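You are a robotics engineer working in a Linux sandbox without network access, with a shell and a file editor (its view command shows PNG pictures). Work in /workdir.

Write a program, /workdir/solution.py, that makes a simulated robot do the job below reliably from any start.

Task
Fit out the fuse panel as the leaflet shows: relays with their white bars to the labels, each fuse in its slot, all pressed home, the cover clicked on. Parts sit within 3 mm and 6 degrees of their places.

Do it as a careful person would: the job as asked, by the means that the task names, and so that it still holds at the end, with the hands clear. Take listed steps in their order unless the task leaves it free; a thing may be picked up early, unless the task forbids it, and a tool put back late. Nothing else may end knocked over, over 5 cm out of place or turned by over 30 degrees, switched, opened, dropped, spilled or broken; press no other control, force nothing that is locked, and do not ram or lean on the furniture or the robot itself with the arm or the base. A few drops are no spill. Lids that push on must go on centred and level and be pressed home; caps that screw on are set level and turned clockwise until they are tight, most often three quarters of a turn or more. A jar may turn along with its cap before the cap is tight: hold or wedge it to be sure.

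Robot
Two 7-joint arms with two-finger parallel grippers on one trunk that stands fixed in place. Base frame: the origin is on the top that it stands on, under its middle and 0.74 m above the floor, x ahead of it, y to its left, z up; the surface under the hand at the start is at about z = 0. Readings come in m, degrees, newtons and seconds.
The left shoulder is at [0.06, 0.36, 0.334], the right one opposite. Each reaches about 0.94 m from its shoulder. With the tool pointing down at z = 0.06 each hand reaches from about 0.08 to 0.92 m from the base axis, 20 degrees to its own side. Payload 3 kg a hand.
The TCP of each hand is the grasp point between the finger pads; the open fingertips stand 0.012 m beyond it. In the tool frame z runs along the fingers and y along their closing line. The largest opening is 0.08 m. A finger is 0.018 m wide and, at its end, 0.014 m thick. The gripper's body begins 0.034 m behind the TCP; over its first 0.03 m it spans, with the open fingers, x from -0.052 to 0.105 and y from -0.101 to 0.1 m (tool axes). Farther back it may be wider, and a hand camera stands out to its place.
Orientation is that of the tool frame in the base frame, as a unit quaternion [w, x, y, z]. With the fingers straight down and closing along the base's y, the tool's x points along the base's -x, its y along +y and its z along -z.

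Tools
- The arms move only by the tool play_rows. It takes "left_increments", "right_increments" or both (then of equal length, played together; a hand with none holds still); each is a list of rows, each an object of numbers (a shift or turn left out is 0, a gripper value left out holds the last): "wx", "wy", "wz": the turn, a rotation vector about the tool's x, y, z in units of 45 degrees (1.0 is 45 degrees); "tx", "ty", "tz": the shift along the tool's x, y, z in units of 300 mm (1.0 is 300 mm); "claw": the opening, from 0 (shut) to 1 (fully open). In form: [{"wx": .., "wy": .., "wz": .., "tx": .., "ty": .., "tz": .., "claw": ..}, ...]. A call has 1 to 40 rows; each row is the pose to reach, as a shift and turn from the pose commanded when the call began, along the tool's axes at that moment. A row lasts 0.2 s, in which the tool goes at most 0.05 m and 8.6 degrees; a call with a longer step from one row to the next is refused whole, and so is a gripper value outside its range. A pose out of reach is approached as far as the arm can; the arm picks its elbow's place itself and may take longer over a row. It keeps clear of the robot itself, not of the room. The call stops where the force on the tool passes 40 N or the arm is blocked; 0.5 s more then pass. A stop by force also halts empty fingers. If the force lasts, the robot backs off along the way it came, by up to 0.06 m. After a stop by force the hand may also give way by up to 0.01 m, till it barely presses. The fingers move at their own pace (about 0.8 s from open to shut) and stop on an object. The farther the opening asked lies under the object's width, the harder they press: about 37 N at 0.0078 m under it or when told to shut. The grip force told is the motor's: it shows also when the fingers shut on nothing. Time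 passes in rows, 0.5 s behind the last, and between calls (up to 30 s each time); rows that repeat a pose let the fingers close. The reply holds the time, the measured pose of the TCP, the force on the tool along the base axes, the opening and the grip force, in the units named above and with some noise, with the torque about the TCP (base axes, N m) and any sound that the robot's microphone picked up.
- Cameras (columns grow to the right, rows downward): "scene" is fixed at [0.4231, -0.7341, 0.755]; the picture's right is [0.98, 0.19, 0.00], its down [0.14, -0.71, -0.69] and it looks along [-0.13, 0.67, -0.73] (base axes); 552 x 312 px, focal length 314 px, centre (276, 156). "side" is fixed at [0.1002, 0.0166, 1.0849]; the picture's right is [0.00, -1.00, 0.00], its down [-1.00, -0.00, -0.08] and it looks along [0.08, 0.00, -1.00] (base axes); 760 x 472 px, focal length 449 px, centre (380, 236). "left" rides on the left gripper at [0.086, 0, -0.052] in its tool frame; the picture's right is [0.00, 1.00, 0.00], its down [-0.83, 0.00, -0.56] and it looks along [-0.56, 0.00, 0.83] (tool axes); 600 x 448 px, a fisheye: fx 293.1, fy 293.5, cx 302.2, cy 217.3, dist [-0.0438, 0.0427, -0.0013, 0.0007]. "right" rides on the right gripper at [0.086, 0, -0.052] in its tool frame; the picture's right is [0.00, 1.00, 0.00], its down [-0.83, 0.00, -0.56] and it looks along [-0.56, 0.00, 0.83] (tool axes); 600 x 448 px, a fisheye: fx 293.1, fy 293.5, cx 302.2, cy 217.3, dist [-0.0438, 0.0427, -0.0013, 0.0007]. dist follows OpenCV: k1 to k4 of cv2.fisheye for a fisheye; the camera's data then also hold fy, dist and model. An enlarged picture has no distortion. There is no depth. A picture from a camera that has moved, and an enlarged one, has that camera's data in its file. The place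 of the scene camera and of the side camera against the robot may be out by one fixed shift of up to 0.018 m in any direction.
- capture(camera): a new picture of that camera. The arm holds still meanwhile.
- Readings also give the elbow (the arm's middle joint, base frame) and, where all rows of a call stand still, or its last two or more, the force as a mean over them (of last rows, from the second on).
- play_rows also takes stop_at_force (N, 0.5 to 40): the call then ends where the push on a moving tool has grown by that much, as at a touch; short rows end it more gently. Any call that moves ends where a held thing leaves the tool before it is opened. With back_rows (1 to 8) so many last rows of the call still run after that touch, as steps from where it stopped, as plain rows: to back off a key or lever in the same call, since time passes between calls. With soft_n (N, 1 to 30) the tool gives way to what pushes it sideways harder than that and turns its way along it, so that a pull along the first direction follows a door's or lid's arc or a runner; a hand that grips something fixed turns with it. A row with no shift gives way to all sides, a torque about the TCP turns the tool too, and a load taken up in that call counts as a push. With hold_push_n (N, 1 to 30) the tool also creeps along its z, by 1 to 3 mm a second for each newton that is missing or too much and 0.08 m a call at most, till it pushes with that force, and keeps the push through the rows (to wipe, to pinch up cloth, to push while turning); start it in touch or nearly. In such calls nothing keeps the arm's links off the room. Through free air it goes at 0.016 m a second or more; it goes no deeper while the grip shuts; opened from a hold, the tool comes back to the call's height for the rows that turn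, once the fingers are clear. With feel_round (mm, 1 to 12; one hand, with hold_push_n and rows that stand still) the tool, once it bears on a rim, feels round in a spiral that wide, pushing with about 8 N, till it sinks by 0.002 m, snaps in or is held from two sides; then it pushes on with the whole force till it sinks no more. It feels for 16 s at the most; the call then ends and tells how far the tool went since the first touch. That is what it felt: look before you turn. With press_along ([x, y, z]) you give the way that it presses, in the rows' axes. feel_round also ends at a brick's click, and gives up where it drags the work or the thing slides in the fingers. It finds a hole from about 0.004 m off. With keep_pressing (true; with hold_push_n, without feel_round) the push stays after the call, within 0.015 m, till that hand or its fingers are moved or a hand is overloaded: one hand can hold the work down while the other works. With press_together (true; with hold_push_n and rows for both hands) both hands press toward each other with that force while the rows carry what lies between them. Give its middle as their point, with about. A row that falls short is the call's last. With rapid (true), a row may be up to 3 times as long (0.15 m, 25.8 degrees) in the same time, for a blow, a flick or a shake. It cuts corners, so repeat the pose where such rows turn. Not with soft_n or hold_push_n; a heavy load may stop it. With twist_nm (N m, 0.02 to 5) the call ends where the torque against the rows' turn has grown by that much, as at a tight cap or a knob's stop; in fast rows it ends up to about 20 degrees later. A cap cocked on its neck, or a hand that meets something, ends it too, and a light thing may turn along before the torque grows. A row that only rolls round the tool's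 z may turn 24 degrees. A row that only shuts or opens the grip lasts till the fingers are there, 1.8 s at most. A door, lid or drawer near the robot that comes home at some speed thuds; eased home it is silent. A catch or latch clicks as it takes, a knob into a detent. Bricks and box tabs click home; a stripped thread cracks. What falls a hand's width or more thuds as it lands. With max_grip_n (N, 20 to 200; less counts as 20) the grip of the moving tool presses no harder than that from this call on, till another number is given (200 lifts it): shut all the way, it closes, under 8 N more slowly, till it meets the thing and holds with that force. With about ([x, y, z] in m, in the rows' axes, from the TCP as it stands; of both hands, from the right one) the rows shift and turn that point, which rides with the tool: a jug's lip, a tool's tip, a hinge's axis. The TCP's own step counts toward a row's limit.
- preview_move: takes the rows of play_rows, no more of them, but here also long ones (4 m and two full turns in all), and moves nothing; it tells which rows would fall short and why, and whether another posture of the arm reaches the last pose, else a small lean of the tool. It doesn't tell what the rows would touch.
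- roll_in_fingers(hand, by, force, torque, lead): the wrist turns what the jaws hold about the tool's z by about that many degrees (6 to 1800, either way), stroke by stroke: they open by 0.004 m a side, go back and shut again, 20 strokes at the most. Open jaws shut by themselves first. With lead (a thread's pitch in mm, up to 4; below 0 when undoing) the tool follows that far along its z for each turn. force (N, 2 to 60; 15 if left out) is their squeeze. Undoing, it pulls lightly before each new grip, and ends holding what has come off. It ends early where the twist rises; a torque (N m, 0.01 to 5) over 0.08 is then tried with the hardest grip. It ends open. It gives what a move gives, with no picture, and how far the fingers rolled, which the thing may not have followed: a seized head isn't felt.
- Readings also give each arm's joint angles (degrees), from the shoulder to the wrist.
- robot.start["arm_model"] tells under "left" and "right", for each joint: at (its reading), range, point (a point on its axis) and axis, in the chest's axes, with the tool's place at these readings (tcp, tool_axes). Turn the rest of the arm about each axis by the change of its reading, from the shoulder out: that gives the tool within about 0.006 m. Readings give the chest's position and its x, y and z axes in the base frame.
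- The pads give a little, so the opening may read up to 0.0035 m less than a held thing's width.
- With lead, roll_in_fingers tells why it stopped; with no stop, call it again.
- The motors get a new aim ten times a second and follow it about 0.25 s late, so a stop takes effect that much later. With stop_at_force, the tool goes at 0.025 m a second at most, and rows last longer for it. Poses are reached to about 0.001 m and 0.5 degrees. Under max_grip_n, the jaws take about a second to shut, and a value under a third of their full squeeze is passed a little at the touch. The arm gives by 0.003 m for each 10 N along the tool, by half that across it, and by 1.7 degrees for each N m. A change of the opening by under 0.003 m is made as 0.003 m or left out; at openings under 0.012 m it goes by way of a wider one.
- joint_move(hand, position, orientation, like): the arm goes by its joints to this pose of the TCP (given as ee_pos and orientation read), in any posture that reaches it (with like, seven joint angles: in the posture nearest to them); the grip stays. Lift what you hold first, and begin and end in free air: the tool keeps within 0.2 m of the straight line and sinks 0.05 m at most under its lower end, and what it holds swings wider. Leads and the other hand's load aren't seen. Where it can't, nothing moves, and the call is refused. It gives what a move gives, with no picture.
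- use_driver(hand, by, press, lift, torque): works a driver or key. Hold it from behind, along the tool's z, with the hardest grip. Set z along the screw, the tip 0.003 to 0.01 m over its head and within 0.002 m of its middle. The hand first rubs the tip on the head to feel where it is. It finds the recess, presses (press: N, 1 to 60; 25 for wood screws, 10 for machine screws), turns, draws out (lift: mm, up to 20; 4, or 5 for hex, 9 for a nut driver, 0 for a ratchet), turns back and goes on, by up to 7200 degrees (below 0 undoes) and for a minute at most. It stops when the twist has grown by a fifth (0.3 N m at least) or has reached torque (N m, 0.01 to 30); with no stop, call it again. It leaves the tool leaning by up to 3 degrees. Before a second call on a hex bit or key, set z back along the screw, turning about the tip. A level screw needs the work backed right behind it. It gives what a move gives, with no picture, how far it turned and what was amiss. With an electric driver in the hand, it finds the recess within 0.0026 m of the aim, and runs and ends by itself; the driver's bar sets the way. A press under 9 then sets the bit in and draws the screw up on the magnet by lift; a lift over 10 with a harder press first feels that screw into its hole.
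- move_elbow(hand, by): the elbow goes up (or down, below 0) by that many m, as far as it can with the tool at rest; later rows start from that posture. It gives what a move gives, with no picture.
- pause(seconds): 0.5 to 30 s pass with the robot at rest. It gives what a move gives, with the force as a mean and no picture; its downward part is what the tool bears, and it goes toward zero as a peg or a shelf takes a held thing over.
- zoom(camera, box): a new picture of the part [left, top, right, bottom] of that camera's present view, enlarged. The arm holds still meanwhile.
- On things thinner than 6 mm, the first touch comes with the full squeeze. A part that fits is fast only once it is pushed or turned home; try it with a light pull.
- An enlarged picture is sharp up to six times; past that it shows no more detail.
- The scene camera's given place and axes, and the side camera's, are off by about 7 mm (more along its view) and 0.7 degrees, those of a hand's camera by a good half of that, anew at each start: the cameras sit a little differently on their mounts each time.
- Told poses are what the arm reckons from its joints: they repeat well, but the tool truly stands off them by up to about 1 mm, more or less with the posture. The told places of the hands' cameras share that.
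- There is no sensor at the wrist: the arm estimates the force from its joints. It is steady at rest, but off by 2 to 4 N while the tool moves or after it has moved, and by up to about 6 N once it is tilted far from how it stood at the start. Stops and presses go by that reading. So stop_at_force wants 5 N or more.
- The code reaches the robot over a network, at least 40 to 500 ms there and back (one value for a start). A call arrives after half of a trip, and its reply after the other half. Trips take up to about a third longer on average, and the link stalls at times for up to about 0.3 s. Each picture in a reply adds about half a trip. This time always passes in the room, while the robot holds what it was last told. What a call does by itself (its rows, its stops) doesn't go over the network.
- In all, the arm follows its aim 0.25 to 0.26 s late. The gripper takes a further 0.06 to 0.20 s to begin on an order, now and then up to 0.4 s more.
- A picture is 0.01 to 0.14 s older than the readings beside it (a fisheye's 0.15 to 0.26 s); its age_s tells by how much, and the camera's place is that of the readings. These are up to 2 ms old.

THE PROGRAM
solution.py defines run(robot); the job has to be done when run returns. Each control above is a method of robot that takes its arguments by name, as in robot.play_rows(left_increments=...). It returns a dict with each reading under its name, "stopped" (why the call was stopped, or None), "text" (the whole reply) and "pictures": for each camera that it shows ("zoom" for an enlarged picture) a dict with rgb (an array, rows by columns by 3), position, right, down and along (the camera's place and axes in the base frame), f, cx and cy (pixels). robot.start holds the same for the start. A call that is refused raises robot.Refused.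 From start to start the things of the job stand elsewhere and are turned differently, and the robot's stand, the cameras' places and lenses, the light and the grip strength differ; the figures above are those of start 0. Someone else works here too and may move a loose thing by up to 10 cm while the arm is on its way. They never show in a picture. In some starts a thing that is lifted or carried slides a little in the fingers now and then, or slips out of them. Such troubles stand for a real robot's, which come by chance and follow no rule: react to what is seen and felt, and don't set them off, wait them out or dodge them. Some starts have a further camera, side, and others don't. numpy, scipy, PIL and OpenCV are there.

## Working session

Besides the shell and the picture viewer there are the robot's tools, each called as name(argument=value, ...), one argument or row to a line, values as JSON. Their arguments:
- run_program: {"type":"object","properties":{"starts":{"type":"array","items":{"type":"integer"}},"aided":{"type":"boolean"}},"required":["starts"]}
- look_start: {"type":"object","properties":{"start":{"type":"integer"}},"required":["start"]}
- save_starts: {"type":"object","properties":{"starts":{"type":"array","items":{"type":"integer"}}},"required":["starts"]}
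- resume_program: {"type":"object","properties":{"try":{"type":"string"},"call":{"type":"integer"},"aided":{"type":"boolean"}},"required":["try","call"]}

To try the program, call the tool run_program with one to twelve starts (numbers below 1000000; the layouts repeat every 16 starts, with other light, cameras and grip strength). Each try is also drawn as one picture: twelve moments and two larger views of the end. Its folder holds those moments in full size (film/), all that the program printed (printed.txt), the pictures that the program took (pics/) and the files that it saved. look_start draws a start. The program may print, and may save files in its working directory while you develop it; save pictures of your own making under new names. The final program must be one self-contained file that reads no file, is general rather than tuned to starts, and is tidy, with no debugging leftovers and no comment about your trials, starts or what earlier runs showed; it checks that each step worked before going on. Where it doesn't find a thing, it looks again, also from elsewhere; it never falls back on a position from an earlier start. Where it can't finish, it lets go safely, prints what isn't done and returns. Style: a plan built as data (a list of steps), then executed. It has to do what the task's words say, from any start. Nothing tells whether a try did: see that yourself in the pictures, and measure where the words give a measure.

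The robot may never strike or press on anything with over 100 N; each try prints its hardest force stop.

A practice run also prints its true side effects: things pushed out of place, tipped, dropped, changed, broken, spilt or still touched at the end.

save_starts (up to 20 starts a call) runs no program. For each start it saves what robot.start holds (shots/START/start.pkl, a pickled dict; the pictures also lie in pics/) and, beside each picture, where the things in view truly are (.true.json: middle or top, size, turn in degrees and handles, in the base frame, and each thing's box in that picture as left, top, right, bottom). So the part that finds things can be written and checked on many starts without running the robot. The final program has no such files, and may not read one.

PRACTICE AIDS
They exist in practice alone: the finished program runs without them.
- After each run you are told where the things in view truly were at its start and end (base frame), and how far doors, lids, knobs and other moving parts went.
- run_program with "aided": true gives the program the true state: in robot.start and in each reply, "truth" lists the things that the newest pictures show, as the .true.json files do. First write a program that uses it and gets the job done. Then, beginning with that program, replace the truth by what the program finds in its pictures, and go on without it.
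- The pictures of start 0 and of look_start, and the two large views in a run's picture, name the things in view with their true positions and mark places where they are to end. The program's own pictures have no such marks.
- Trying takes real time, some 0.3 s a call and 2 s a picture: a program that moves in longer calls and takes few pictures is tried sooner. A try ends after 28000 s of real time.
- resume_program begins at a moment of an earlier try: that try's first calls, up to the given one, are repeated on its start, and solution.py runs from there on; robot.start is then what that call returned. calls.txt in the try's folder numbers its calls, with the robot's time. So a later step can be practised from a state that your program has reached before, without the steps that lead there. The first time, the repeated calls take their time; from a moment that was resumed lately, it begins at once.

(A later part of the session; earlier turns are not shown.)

```bash
cd /workdir && cat src/45_grasp* src/50_scene* | tail -c +29900; sed -n 1,330p src/60_job.py
```

```text
# ---------------------------------------------------------------- doing the job

HOLDER_SPOTS = [(x * MM, y * MM, 0) for y in (0, 56, -56) for x in (12, -55)]
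HANDLE_GRIPS = [(cost, tool_down((0, 0, tip_drop(tilt) + 1.8 * MM), yaw, tilt)) for yaw in (0, 180)
                for cost, tilt in ((0, 15), (0.15, 0), (0.3, 30), (0.5, -15), (1, 45), (1, -25))]
COVER_SEATS = [COVER_SEAT @ turn("z", yaw) for yaw in (90, -90)]
COVER_BALLS = np.array([(x, y, -21, 26) for x in np.linspace(-82, 82, 5) for y in (-40, 0, 40)]) * MM
PART_BALLS = np.array([[0, 0, -5, 25]]) * MM
NUDGES = np.array([(0, 0, 0), (0, 0, 0), (0, 1, 0), (0, -1, 0), (1, 0, 0), (-1, 0, 0)]) * 0.8 * MM
HOVER, OVER_PANEL = 0.095, 0.075
TOUCH, PUSHES = 7, (17, 24, 30, 36)
HARD = 3

# What a hand holds (a part, or None for the cover), its pose in the tool frame, and how it is held.
Hold = namedtuple("Hold", "hand part pose way")
ANYHOW, BY_SIDE, BY_HEAD = range(3)


def cheapest(ways):
    """The way with the least cost, which is its first item; None if there is no possible one."""
    return min((way for way in ways if np.isfinite(way[0])), key=lambda way: way[0], default=None)


class Job:
    """The steps of the job. Each may be called again after it has raised Trouble."""

    def __init__(self, robot):
        self.scene = Scene(robot)
        self.rig = self.scene.rig
        self.hold, self.troubles_with_hold = None, 0
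        self.meeting = None
        self.cover_clicked = False

    # ---- looking round

    def draw_back(self):
        for hand in HANDS:
            x, _, z = self.rig.aim[hand][:3, 3]
            self.rig.slide(hand, raised(self.rig.aim[hand], max(0.36 - z, 0)), 0.045)
            self.rig.slide(hand, shift(min(0.42 - x, 0)) @ self.rig.aim[hand], 0.045)

    def survey(self):
        self.scene.survey()
        self.scene.find_parts(self.scene.survey_views, 12)

    # ---- holding

    def take_hold(self, hold):
        """Note what is held, so that the arm's ways leave room for it."""
        self.hold = hold
        self.rig.load = {hand: np.zeros((0, 4)) for hand in HANDS}
        if hold is not None:
            balls = COVER_BALLS if hold.part is None else PART_BALLS
            self.rig.load[hold.hand] = np.c_[apply(hold.pose, balls[:, :3]), balls[:, 3]]

    def drop_hold(self):
        """Note that the hand is empty, and where its load was last."""
        self.scene.lost_at = self.rig.pose(self.hold.hand) @ self.hold.pose
        self.take_hold(None)

    def check_hold(self):
        hand, part, _, _ = self.hold
        if self.rig.opening(hand) < 4 * MM:
            self.drop_hold()
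            raise Trouble(f"{part or 'the cover'} is not in the {hand} hand")

    def measure_hold(self):
        hand, part, held, _ = self.hold
        self.check_hold()
        self.take_hold(self.hold._replace(pose=self.scene.part_in_hand(hand, part.kind, held)))
        return self.hold.pose

    def carry(self, poses):
        self.check_hold()
        try:
            self.rig.travel(self.hold.hand, poses)
        finally:
            self.check_hold()

    def let_go(self):
        self.rig.grip(self.hold.hand, self.rig.opening(self.hold.hand) + 9 * MM)
        self.drop_hold()

    def effort_down(self, hand, tool, height=HOVER):
        return self.rig.effort(hand, [raised(tool, height), tool])

    def take(self, hand, tool, part, pose, way):
        """From above, grip the thing that rests at `pose`, and lift it."""
        rig, scene = self.rig, self.scene
        try:
            rig.slide(hand, raised(tool, max(0.066 - tool[2, 3] + FINGERTIP, 0.02)), 0.02)
            rig.slide(hand, tool, 0.005, hold=1, stop_at_force=TOUCH)
            if norm(rig.pose(hand)[:3, 3] - tool[:3, 3]) > 2.5 * MM:
                raise Trouble(f"the fingers were stopped short of {part or 'the cover'}")
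            rig.grip(hand, 0)
            DEBUG("picked", None, (hand, rig.opening(hand)))
            held = inv(rig.pose(hand)) @ pose
            if part is None:
                scene.cover = None
            else:
                scene.loose.remove(part)
                across = apply(held, part.kind.corners)[:, 1]
                held = shift(y=-(across.max() + across.min()) / 2) @ held
            self.take_hold(Hold(hand, part, held, way))
            self.troubles_with_hold = 0
        finally:
            rig.slide(hand, raised(tool, HOVER), 0.014)
        self.check_hold()

    # ---- choosing a hand and a grasp

    def seats(self, kind, slot, held):
        """The tool's poses that have a part, held at `held`, home in its slot."""
        return [self.scene.panel @ slot @ kind.seat @ way @ inv(held) for way in kind.turns]

    def best_seat(self, hand, kind, slot, held):
        """The cost and index of the easiest of those poses; the camera should look over empty slots."""
        costs = []
        for tool in self.seats(kind, slot, held):
            behind = apply(tool, [23 * MM, 0, 13 * MM])
            taken = any(norm(part.pose[:3, 3] - behind) < 10 * MM for part in self.scene.seated)
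            costs.append(self.effort_down(hand, tool, OVER_PANEL) + 0.4 * taken)
        return min(costs), int(np.argmin(costs))

    def ways_to_pass(self, part, slot):
        """The costs, hands and grasps that easily take a part straight to the other hand."""
        doubt = 1.5 * MM * sum(part.setbacks.values())
        for grasp in grasps(part, grown(self.scene.boxes(part), doubt), True)[:1]:
            held = inv(head_grasp(inv(grasp.tool) @ part.pose, 90 * part.pinched))
            seating = {hand: self.best_seat(OTHER[hand], part.kind, slot, held)[0] for hand in HANDS}
            for hand in HANDS:
                taking = grasp.cost + part.setbacks[hand, BY_SIDE] + self.effort_down(hand, grasp.tool)
                if grasp.cost < 1.2 and taking < 2.5 and seating[hand] <= min(seating.values()) + 1.2:
                    yield taking + seating[hand], part, hand, grasp

    def way_to_lift(self, part, more_boxes=()):
        """The cost, hand and grasp for taking a part up anyhow."""
        ways, tried = [], []
        doubt = MM * sum(part.setbacks[hand, ANYHOW] for hand in HANDS)
        boxes = [*self.scene.boxes(part), *more_boxes]
        for grasp in grasps(part, grown(boxes, min(doubt, 1.4 * MM)), False) or grasps(part, boxes, False):
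            if len(tried) > 14 or any(grasp.cost > way[0] for way in ways):
                break
            if not any(np.allclose(grasp.tool[:3, :3], other, atol=0.01) for other in tried):
                tried.append(grasp.tool[:3, :3])
                ways += [(grasp.cost + self.effort_down(hand, grasp.tool) + part.setbacks[hand, ANYHOW], hand, grasp)
                         for hand in HANDS]
        return cheapest(ways)

    def lifting_cost(self, part, more_boxes=()):
        way = self.way_to_lift(part, more_boxes)
        return np.inf if way is None else way[0]

    def way_to_drag(self, part):
        """The cost, hand, tool's pose, opening and shift for drawing a part away, with that of lifting it there."""
        boxes, start = self.scene.boxes(part), part.pose
        floor = apply(start, part.kind.corners)[:, 2].min()
        starts = [(cost + self.rig.effort(hand, [backed(tool, HOVER), tool]), cost, hand, tool, opening)
                  for cost, tool, opening in touches(part, boxes) for hand in HANDS]
        ways = []
        for pull in pulls(part, boxes):
            part.pose = shift(*pull) @ start
            lifting = min(self.lifting_cost(part), 9 - 20 * norm(pull)) + 5 * norm(pull)
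            part.pose = start
            for least, cost, hand, tool, opening in sorted(starts, key=lambda way: way[0])[:16]:
                path = [backed(tool, HOVER), tool, shift(*pull) @ tool, shift(*pull) @ backed(tool, HOVER)]
                tools = np.vstack([np.linspace(a, b, 12) for a, b in zip(path, path[1:])])
                if all(lifting + least < way[0] for way in ways) and clearance(tools, opening, boxes, floor).min() > MM:
                    ways.append((lifting + cost + self.rig.effort(hand, path), hand, tool, opening, pull))
        return cheapest(ways)

    # ---- picking up and laying down

    def hover(self, part, hand, above, tool, opening):
        """Go above a pose of the tool at a part, and look again; gives the pose that fits what is seen."""
        rig, scene = self.rig, self.scene
        rig.travel(hand, [above, tool])
        rig.grip(hand, opening)
        in_part = inv(part.pose) @ tool
        if not scene.look_again(hand, part):
            scene.loose.remove(part)
            scene.lost_at = part.pose
            raise Trouble(f"{part} isn't where it was")
        tool, floor = part.pose @ in_part, apply(part.pose, part.kind.corners)[:, 2].min()
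        for other in scene.loose:
            if other is not part and clearance(tool[None], opening, other.boxes(), floor)[0] < 5 * MM:
                scene.look_again(hand, other)
        if clearance(tool[None], opening, scene.boxes(part), floor)[0] < 0:
            raise Trouble(f"{part} lies nearer to its neighbours than it seemed")
        return tool

    def pick(self, part, hand, grasp, way):
        part.setbacks[hand, way] += 1
        tool = self.hover(part, hand, raised(grasp.tool, HOVER), grasp.tool, grasp.opening)
        self.take(hand, tool, part, part.pose, way)
        part.setbacks[hand, way] -= 1

    def drag(self, part, hand, tool, opening, pull):
        """Draw a part along, with the fingertips pressed on its top."""
        rig, scene = self.rig, self.scene
        part.drags += 1
        tool = self.hover(part, hand, backed(tool, HOVER), tool, opening)
        rig.slide(hand, backed(raised(tool, 4 * MM), 0.03), 0.02)
        rig.slide(hand, raised(tool, 4 * MM), 0.005, stop_at_force=TOUCH)
        rig.slide(hand, raised(rig.aim[hand], -6.5 * MM), 0.001, hold=2)
        DEBUG("drag", None, (rig.force(hand), rig.pose(hand)[2, 3] - tool[2, 3]))
        rig.slide(hand, shift(*pull) @ rig.aim[hand], 0.004, hold=1, stop_at_force=3 * TOUCH)
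        DEBUG("drag", None, (rig.force(hand), rig.pose(hand)[:3, 3] - tool[:3, 3]))
        rig.slide(hand, backed(rig.aim[hand], HOVER), 0.014)
        self.find_again(part, part.pose[:3, 3] + pull, hand)

    def find_again(self, part, place, hand):
        """List a part anew that this hand has left at that place."""
        scene = self.scene
        scene.loose = [other for other in scene.loose if other is not part]
        found = scene.identify(self.rig.look(hand, place, 0.045), place, [part.kind], 14 * MM)
        if found is None:
            scene.lost_at = shift(*place)
            raise Trouble(f"{part} isn't seen where it was left")
        part.pose, part.setbacks = found.pose, Counter()
        scene.loose.append(part)

    def poses_to_lay_a_part(self):
        """The tool's poses that have the held part lying on a free spot of the holder, the best first."""
        hand, part, held, _ = self.hold
        opening = self.rig.opening(hand) + 9 * MM
        spots = [spot for spot in apply(self.scene.holder, HOLDER_SPOTS)
                 if all(norm(other.pose[:2, 3] - spot[:2]) > 0.052 for other in self.scene.loose)]
        for (_, tilt), spot, yaw in itertools.product(laying_tilts(part.kind, held)[:12], spots,
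                                                      (90 * SIDE[hand], -90 * SIDE[hand], 180)):
            R = tool_down((0, 0, 0), 0, tilt) @ rotation_of(held)
            tool = part.kind.resting(spot, HOLDER_TOP, spun(R, yaw - heading(-R[:3, 2]))) @ inv(held)
            tool = raised(tool, max(0.3 * MM, HOLDER_TOP + MM - apply(tool, finger_points(opening))[:, 2].min()))
            if clearance(tool[None], opening, self.scene.boxes(), HOLDER_TOP)[0] > 3 * MM:
                yield tool

    def lay_down(self):
        """Lay what is held on the holder: a part on its side, the cover on its rim."""
        rig, scene = self.rig, self.scene
        hand, part, held, _ = self.hold
        tools = (self.poses_to_lay_a_part() if part else
                 [raised(scene.holder, COVER_TOP - MM) @ turn("z", yaw) @ inv(held) for yaw in (90, -90, 0, 180)])
        tool = next((tool for tool in tools if self.effort_down(hand, tool) < 2), None)
        if tool is None:
            raise Trouble("there is no room on the holder")
        self.carry([raised(tool, HOVER), tool])
        try:
            rig.slide(hand, raised(tool, 0.025), 0.02)
            rig.slide(hand, tool, 0.003, hold=1, stop_at_force=TOUCH)
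            self.check_hold()
            self.let_go()
        finally:
            rig.slide(hand, raised(tool, HOVER), 0.02)
        if part:
            self.find_again(part, (tool @ held)[:3, 3], hand)

    def free(self, part):
        """Lay a part on the holder; where that is hard, move a neighbour there or draw the part into the open."""
        way = self.way_to_lift(part)
        if way is None or way[0] > HARD:
            for other in self.scene.loose:
                close = other is not part and norm(other.pose[:3, 3] - part.pose[:3, 3]) < 0.06
                other_way = close and self.way_to_lift(other)
                if other_way and other_way[0] <= HARD:
                    part, way = other, other_way
                    break
            else:
                dragging = self.way_to_drag(part)
                if dragging and (way is None or dragging[0] + 1 + 2 * part.drags < way[0]):
                    DEBUG("restage", None, ("the DRA " + str(part)[4:], dragging[1], dragging[0], dragging[4], way and way[0], dragging[3]))
                    return self.drag(part, *dragging[1:])
        if way is None:
            raise Trouble(f"{part} can't be taken")
        DEBUG("restage", None, (str(part), way[1], way[0], way[2].cost))
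        self.pick(part, *way[1:], ANYHOW)
        self.lay_down()

    def clear_the_panels_edge(self):
        """Move the parts that the filled panel would be in the way of."""
        full = placed(self.scene.panel, FULL_PANEL.boxes)

        def hemmed_in(part):
            return (near(full, part.pose[:3, 3], 0.13)
                    and self.lifting_cost(part, full) > max(min(self.lifting_cost(part), HARD) + 0.3, 2))

        if self.hold is not None:
            self.lay_down()
        for _ in range(6):
            self.scene.find_all_parts()
            part = next(filter(hemmed_in, self.scene.loose), None)
            if part is None:
                break
            self.free(part)

    def fetch(self, kind, colour, slot):
        """Take up a part so that it can be passed on; to be pinched, if a hand across its width has no room."""
        across = inv(tool_down((0, 0, 13 * MM), 90))
        tight = kind is FUSE and all(self.best_seat(hand, kind, slot, across)[0] > HARD for hand in HANDS)
        for _ in range(5):
            self.scene.find_all_parts()
            parts = [part for part in self.scene.loose if part.kind is kind and part.colour == colour]
            for part in parts:
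                part.pinched = tight
            way = cheapest(way for part in parts for way in self.ways_to_pass(part, slot))
            if way is not None:
                DEBUG("direct", None, (str(way[1]), way[2], way[0], way[3].cost))
                return self.pick(*way[1:], BY_SIDE)
            self.free(min(parts, key=lambda part: sum(part.setbacks.values())))
        raise Trouble(f"no {colour} {kind.name} lies so that it can be passed on")

    # ---- passing from hand to hand

    def meeting_place(self):
        """Where the hands meet: low over the holder if they can, else near it."""
        def cost(place):
            poses = {hand: tool_down(place, 90 * SIDE[hand], -45) for hand in HANDS}
            efforts = [self.rig.effort(hand, [backed(pose, 0.08), pose]) for hand, pose in poses.items()]
            return 2 * norm(place[:2] - [x, y]) + sum(efforts)

        if self.meeting is None:
            x, y = self.scene.holder[:2, 3]
            self.meeting = min((np.array([x + ahead, across, 0.135]) for ahead in (0.02, 0.07)
                                for across in (y, y - 0.05, y + 0.05, y / 2, 0)), key=cost)
        return self.meeting

    def hold_out(self):
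        """Offer the held part's head to the other hand; gives that hand's pose in the part's frame."""
        rig = self.rig
        giver, part, held, _ = self.hold
        meeting = tool_down(self.meeting_place(), -90 * SIDE[giver], -55 if part.pinched else -45)
```

```bash
cd /workdir && sed -n 331,660p src/60_job.py
```

```text
        offer = meeting @ inv(head_grasp(held)) @ inv(held)
        self.carry([backed(offer, 0.09), offer])
        rig.slide(giver, offer)
        held = self.measure_hold()
        fingers = apply(inv(held), finger_points(rig.opening(giver)))
        beside = np.abs(fingers @ head_grasp(held)[:3, 0]) < 13 * MM
        highest = part.kind.half[2] - 6 * MM
        tips = highest if part.pinched else max([*fingers[beside, 2] + 2.3 * MM, -2 * MM])
        if tips > highest or abs(rig.opening(giver) - 2 * part.kind.half[0]) > 3 * MM:
            self.take_hold(self.hold._replace(way=ANYHOW))
            raise Trouble(f"{part} sits badly in the {giver} hand")
        return head_grasp(held, -90 * SIDE[giver] * part.pinched, tips + FINGERTIP)

    def pass_over(self):
        """The other hand takes the part by its head."""
        rig, grasp = self.rig, self.hold_out()
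        giver, part, held, _ = self.hold
        taker, width = OTHER[giver], 2 * part.kind.half[int(part.pinched)]
        tool = rig.pose(giver) @ held @ grasp
        rig.grip(taker, width + 13 * MM)
        rig.travel(taker, [backed(tool, 0.07), tool], make_room=False)
        try:
            rig.slide(taker, backed(tool, 0.03), 0.02, hold=1)
            self.check_hold()
            pose, roll = self.scene.part_on_offer(taker, part.kind, tool @ inv(grasp))
            grasp = inv(roll) @ grasp
            tool = pose @ grasp
            rig.slide(taker, tool, 0.005, hold=1, stop_at_force=TOUCH)
            self.check_hold()
            if norm(rig.pose(taker)[:3, 3] - tool[:3, 3]) > 2.5 * MM:
                raise Trouble(f"the {taker} hand was stopped short of {part}")
            if abs(rig.grip(taker, 0) - width) > 3 * MM:
                rig.grip(taker, width + 13 * MM)
                raise Trouble(f"the {taker} hand missed {part}")
        except Trouble:
            rig.slide(taker, backed(tool, 0.1), 0.02)
            raise
        DEBUG("took", None, (rig.opening(taker), rig.force(taker), rig.force(giver)))
        rig.grip(giver, rig.opening(giver) + 13 * MM)
        self.take_hold(Hold(taker, part, inv(grasp), BY_HEAD))
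        rig.slide(giver, backed(rig.aim[giver], 0.1), 0.02)
        self.check_hold()

    # ---- pressing home

    def enter(self, hand, home, travel):
        """Line the tool up above `home`, and lower it a little past where its load enters, `travel` above home.

        Gives the aim for home, making up for what the arm falls short, or None if the load doesn't enter.
        """
        rig, above = self.rig, raised(home, travel + 3 * MM)
        rig.slide(hand, above, 0.006, hold=2)
        self.check_hold()
        off = (above - rig.pose(hand))[:2, 3]
        if not alike(above, rig.pose(hand), 4 * MM, 3):
            raise Trouble(f"the {hand} arm falls short of its place over the panel")
        if norm(off) > 0.25 * MM:
            home = shift(*off) @ home
            rig.slide(hand, shift(*off) @ above, hold=2)
        rig.slide(hand, raised(home, travel - 5.5 * MM), 0.002, hold=2)
        self.check_hold()
        depth = home[2, 3] + travel - rig.pose(hand)[2, 3]
        DEBUG("entry", None, (off, depth, rig.force(hand), rig.read["stopped"]))
        return home if depth > 2.2 * MM else None

    def push(self, hand, home):
        """Push ever harder, by aiming below `home`, until a snap is heard; then ease off. Tells whether it was.

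        The arm gives upward and outward, the more the further it reaches. A side load would jam the part,
        so the aim also moves toward the shoulder, and away from any side load that is left.
        """
        rig, snaps = self.rig, self.rig.snaps
        inward, aside = FOOT_PLACES[HANDS.index(hand)] - home[:2, 3], np.zeros(2)
        for force in PUSHES:
            beyond = force * (0.2 + 0.68 * inward @ inward) * MM
            aim = shift(*aside + 0.45 * inward * (beyond + 2 * MM), -beyond) @ home
            stopped = rig.slide(hand, aim, 2 * MM, hold=3)["stopped"]
            DEBUG("push", None, (rig.force(hand), rig.pose(hand)[2, 3] - home[2, 3], rig.snaps - snaps, stopped))
            if stopped or rig.snaps > snaps:
                break
            aside += 0.2 * MM * rig.force(hand)[:2]
        rig.slide(hand, raised(home, rig.pose(hand)[2, 3] - home[2, 3]), 0.004)
        return rig.snaps > snaps

    def press_on(self, top, low_enough):
        """Press with shut fingers on a top that will have this pose when home.

        Tells whether it snapped, or else the fingers came down to less than `low_enough` above that.
        """
        rig = self.rig
        ways = [(cost, tool_down(raised(top, tip_drop(tilt))[:3, 3], heading(top[:3, 1]) + yaw + more, tilt))
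                for cost, yaw, tilt in ((0, 0, 0), (0.5, 90, 0), (1, 0, 20), (1, 0, -20)) for more in (0, 180)]
        way = cheapest((cost + self.effort_down(hand, tool, 0.06), hand, tool) for cost, tool in ways for hand in HANDS)
        if way is None:
            raise Trouble("no hand can press there")
        _, hand, home = way
        rig.travel(hand, [raised(home, 0.06), home])
        rig.grip(hand, 0)
        rig.slide(hand, raised(home, 15 * MM), 0.015)
        rig.slide(hand, raised(home, 4 * MM), 0.003)
        is_home = any(self.push(hand, home) or rig.pose(hand)[2, 3] < home[2, 3] + low_enough for _ in range(2))
        rig.slide(hand, raised(home, OVER_PANEL), 0.015)
        return is_home

    def line_up(self, slot, way, nudge):
        """Look at the held part and its slot from just above; the tool's pose that will have it home."""
        hand, part, held, _ = self.hold
        kind = part.kind
        self.rig.slide(hand, raised(self.seats(kind, slot, held)[way], kind.travel + 0.024), 0.015, hold=1)
        held = self.measure_hold()
        tool = self.seats(kind, slot, held)[way]
        boxes = placed(self.scene.panel, PANEL_BOXES) + [other.boxes()[0] for other in self.scene.seated]
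        lowest = raised(tool, (kind.travel - 4 * MM) * part.pinched)
        if tool[2, 2] > -0.88 or clearance(lowest[None], self.rig.opening(hand) + 5 * MM, boxes, 0)[0] < 0:
            self.take_hold(self.hold._replace(way=ANYHOW))
            raise Trouble(f"{part} has slid too far in the {hand} hand")
        seen = self.scene.slot_seen(hand, slot, placed(held, kind.shape.boxes))
        return shift(*apply(seen @ kind.seat, kind.tips + nudge) - apply(tool @ held, kind.tips)) @ tool

    def insert(self, slot):
        """Push the part that is held by its head into its slot, and let go. A pinched one is only started in."""
        rig, scene = self.rig, self.scene
        hand, part, held, _ = self.hold
        kind, seat, snaps = part.kind, scene.panel @ slot @ part.kind.seat, rig.snaps
        _, way = self.best_seat(hand, kind, slot, held)
        tool = self.seats(kind, slot, held)[way]
        self.carry([raised(tool, OVER_PANEL), tool])
        try:
            homes = (self.enter(hand, self.line_up(slot, way, nudge), kind.travel) for nudge in NUDGES)
            home = next((home for home in homes if home is not None), None)
            if home is None:
                raise Trouble(f"{part} doesn't enter its slot")
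            if not part.pinched and not self.push(hand, home):
                off = inv(seat) @ rig.pose(hand) @ self.measure_hold()
                if norm(off[:2, 3]) > 3.5 * MM or off[2, 3] > kind.travel - 2.5 * MM:
                    raise Trouble(f"{part} didn't go into its slot")
            self.let_go()
        except Trouble:
            if self.hold is not None and self.hold.way == BY_HEAD and self.troubles_with_hold:
                rig.unreached[hand].append(tool)
            raise
        finally:
            rig.slide(hand, raised(rig.aim[hand], 0.03), 0.01)
            rig.slide(hand, raised(tool, OVER_PANEL), 0.02)
        height = scene.height_in_slot(rig.look(hand, seat[:3, 3], 0.03), kind, slot)
        if height is None and rig.snaps == snaps:
            raise Trouble(f"{part} isn't seen in its slot")
        part.pose, part.home = seat, rig.snaps > snaps and (height is None or height < 3 * MM)
        scene.seated.append(part)
        scene.lost_at = None

    def part_in(self, kind, colour, slot):
        """The part in this slot, if any; one that was lost over it may have dropped in."""
        scene, seat = self.scene, self.scene.panel @ slot @ kind.seat
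        part = next((part for part in scene.seated if np.allclose(part.pose, seat)), None)
        if part is None and scene.lost_at is not None and norm((scene.lost_at - seat)[:2, 3]) < 0.02:
            if any(scene.height_in_slot(view, kind, slot) is not None for view in scene.close_ups(seat[:3, 3], 0.04, 2)):
                part, scene.lost_at = Part(kind, seat, colour), None
                scene.seated.append(part)
        return part

    def fit(self, kind, colour, slot):
        if self.hold is not None and self.hold.way == ANYHOW:
            self.lay_down()
        if self.hold is None and self.part_in(kind, colour, slot) is None:
            self.fetch(kind, colour, slot)
        if self.hold is not None:
            if self.hold.way == BY_SIDE:
                self.pass_over()
            self.insert(slot)
        part = self.part_in(kind, colour, slot)
        part.home = part.home or self.press_on(part.pose @ shift(z=kind.half[2]), 3 * MM)
        if not part.home:
            raise Trouble(f"{part} doesn't go home")

    # ---- the cover

    def cover_seat(self, hand, held):
        """The cost and the cover's pose in the panel's frame for the easier way round."""
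        return min(((self.effort_down(hand, self.scene.panel @ seat @ inv(held), OVER_PANEL), seat)
                    for seat in COVER_SEATS), key=lambda way: way[0])

    def take_the_cover(self, hand, grip):
        rig, scene = self.rig, self.scene
        rig.travel(hand, [raised(scene.cover @ grip, HOVER), scene.cover @ grip])
        rig.grip(hand, 2 * HANDLE[1][1] + 20 * MM)
        scene.lost_at, scene.cover = scene.cover, scene.cover_near(rig.look(hand), scene.cover)
        if scene.cover is None or not alike(scene.cover, scene.lost_at, 0.02, 12):
            raise Trouble("the cover isn't where it was")
        self.take(hand, scene.cover @ grip, None, scene.cover, ANYHOW)

    def fetch_the_cover(self):
        """Take the cover by its handle; by way of the holder where no hand can both take it and put it on."""
        scene = self.scene
        for detour in (3, np.inf):
            scene.locate_the_cover()
            ways = []
            for hand, (cost, grip) in itertools.product(HANDS, HANDLE_GRIPS):
                tool = scene.cover @ grip
                if clearance(tool[None], 0.04, scene.boxes(COVER_BOXES), 0)[0] > 5 * MM:
                    seating = self.cover_seat(hand, inv(grip))[0]
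                    ways.append((cost + self.effort_down(hand, tool) + min(seating, detour), seating, hand, grip))
            if cheapest(ways) is None:
                raise Trouble("the cover can't be taken")
            cost, seating, hand, grip = cheapest(ways)
            DEBUG("direct", None, ("the cov er", hand, cost, np.degrees(np.arcsin(grip[2, 0])), seating))
            self.take_the_cover(hand, grip)
            if seating <= detour:
                return
            self.lay_down()

    def line_up_the_cover(self, seat, height, nudge):
        """Look at the held cover and the panel from this height; the tool's pose that will have it home."""
        hand, _, held, _ = self.hold
        self.rig.slide(hand, raised(self.scene.panel @ seat @ inv(held), height), 0.01, hold=2)
        self.check_hold()
        held, panel = self.scene.cover_over_panel(hand, held)
        self.take_hold(self.hold._replace(pose=held))
        return levelled(panel @ shift(*1.5 * nudge), panel[2, 3]) @ seat @ inv(held)

    def put_the_cover_on(self):
        rig, snaps = self.rig, self.rig.snaps
        hand, _, held, _ = self.hold
        _, seat = self.cover_seat(hand, held)
        tool = self.scene.panel @ seat @ inv(held)
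        self.carry([raised(tool, OVER_PANEL), tool])
        try:
            self.line_up_the_cover(seat, 0.045, NUDGES[0])
            homes = (self.enter(hand, self.line_up_the_cover(seat, 0.016, nudge), COVER_TRAVEL) for nudge in NUDGES)
            home = next((home for home in homes if home is not None), None)
            if home is None:
                raise Trouble("the cover doesn't go over the panel's edge")
            self.push(hand, home)
            self.let_go()
            self.cover_clicked = rig.snaps > snaps
        except Trouble:
            if self.hold is not None and self.troubles_with_hold:
                rig.unreached[hand].append(tool)
            raise
        finally:
            rig.slide(hand, raised(rig.aim[hand], 0.03), 0.01)
            rig.slide(hand, raised(tool, HOVER), 0.02)

    def cover_is_on(self):
        self.scene.locate_the_cover()
        return any(alike(self.scene.cover, self.scene.panel @ seat, 9 * MM, 3) for seat in COVER_SEATS)

    def close(self):
        if self.hold is None and not self.cover_is_on():
            self.fetch_the_cover()
        if self.hold is not None:
            self.put_the_cover_on()
        if not self.cover_is_on():
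            raise Trouble("the cover doesn't sit on the panel")
        if not self.cover_clicked:
            top = self.scene.panel @ COVER_SEATS[0] @ shift(z=2 * HANDLE[1][2])
            self.cover_clicked = self.press_on(top, -np.inf)
        if not self.cover_clicked:
            self.fetch_the_cover()
            raise Trouble("the cover didn't click")

    # ---- between and after the steps

    def recover(self):
        """After trouble: a thing that has given trouble twice is laid down, to be taken afresh."""
        if self.hold is not None:
            self.rig.call("pause", seconds=0.5)
            self.check_hold()
            self.troubles_with_hold += 1
            self.rig.park(OTHER[self.hold.hand])
            if self.troubles_with_hold > 1:
                self.lay_down()

    def clear_hands(self):
        if not all([self.rig.park(hand) for hand in HANDS]):
            raise Trouble("an arm has no way out")

    def let_go_safely(self):
        """Lay what is held on the holder, or else on what is under it, and take the hands away."""
        if self.hold is not None:
            attempt("lay down", self.lay_down)
        if self.hold is not None:
            hand, above = self.hold.hand, self.rig.aim[self.hold.hand]
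            self.rig.slide(hand, raised(above, FINGERTIP - above[2, 3]), 0.01, stop_at_force=TOUCH)
            self.let_go()
            self.rig.slide(hand, above, 0.02)
        self.clear_hands()


Step = namedtuple("Step", "name action arguments")
PLAN = ([Step("draw the hands back", Job.draw_back, ()),
         Step("find the things", Job.survey, ()),
         Step("clear the panel's edge", Job.clear_the_panels_edge, ())]
        + [Step(f"fit the {colour} {kind.name}", Job.fit, (kind, colour, slot)) for kind, colour, slot in FITTINGS]
        + [Step("put the cover on", Job.close, ()),
           Step("clear the hands", Job.clear_hands, ())])
ATTEMPTS = 20


def attempt(name, action, *arguments):
    """Run an action; tells whether it worked."""
    try:
        action(*arguments)
    except Trouble as trouble:
        DEBUG("trouble", None, f"{name}: {trouble}")
        print(f"{name}: {trouble}")
        return False
    return True


def run(robot):
    job = Job(robot)
    for k, step in enumerate(PLAN):
        DEBUG("step", None, step.name, job)
        for _ in range(ATTEMPTS):
            if attempt(step.name, step.action, job, *step.arguments):
                break
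            attempt("recover", job.recover)
        else:
            attempt("let go", job.let_go_safely)
            print("Not done:", "; ".join(left.name for left in PLAN[k:]))
            return
    print("The panel is fitted out and closed.")
```

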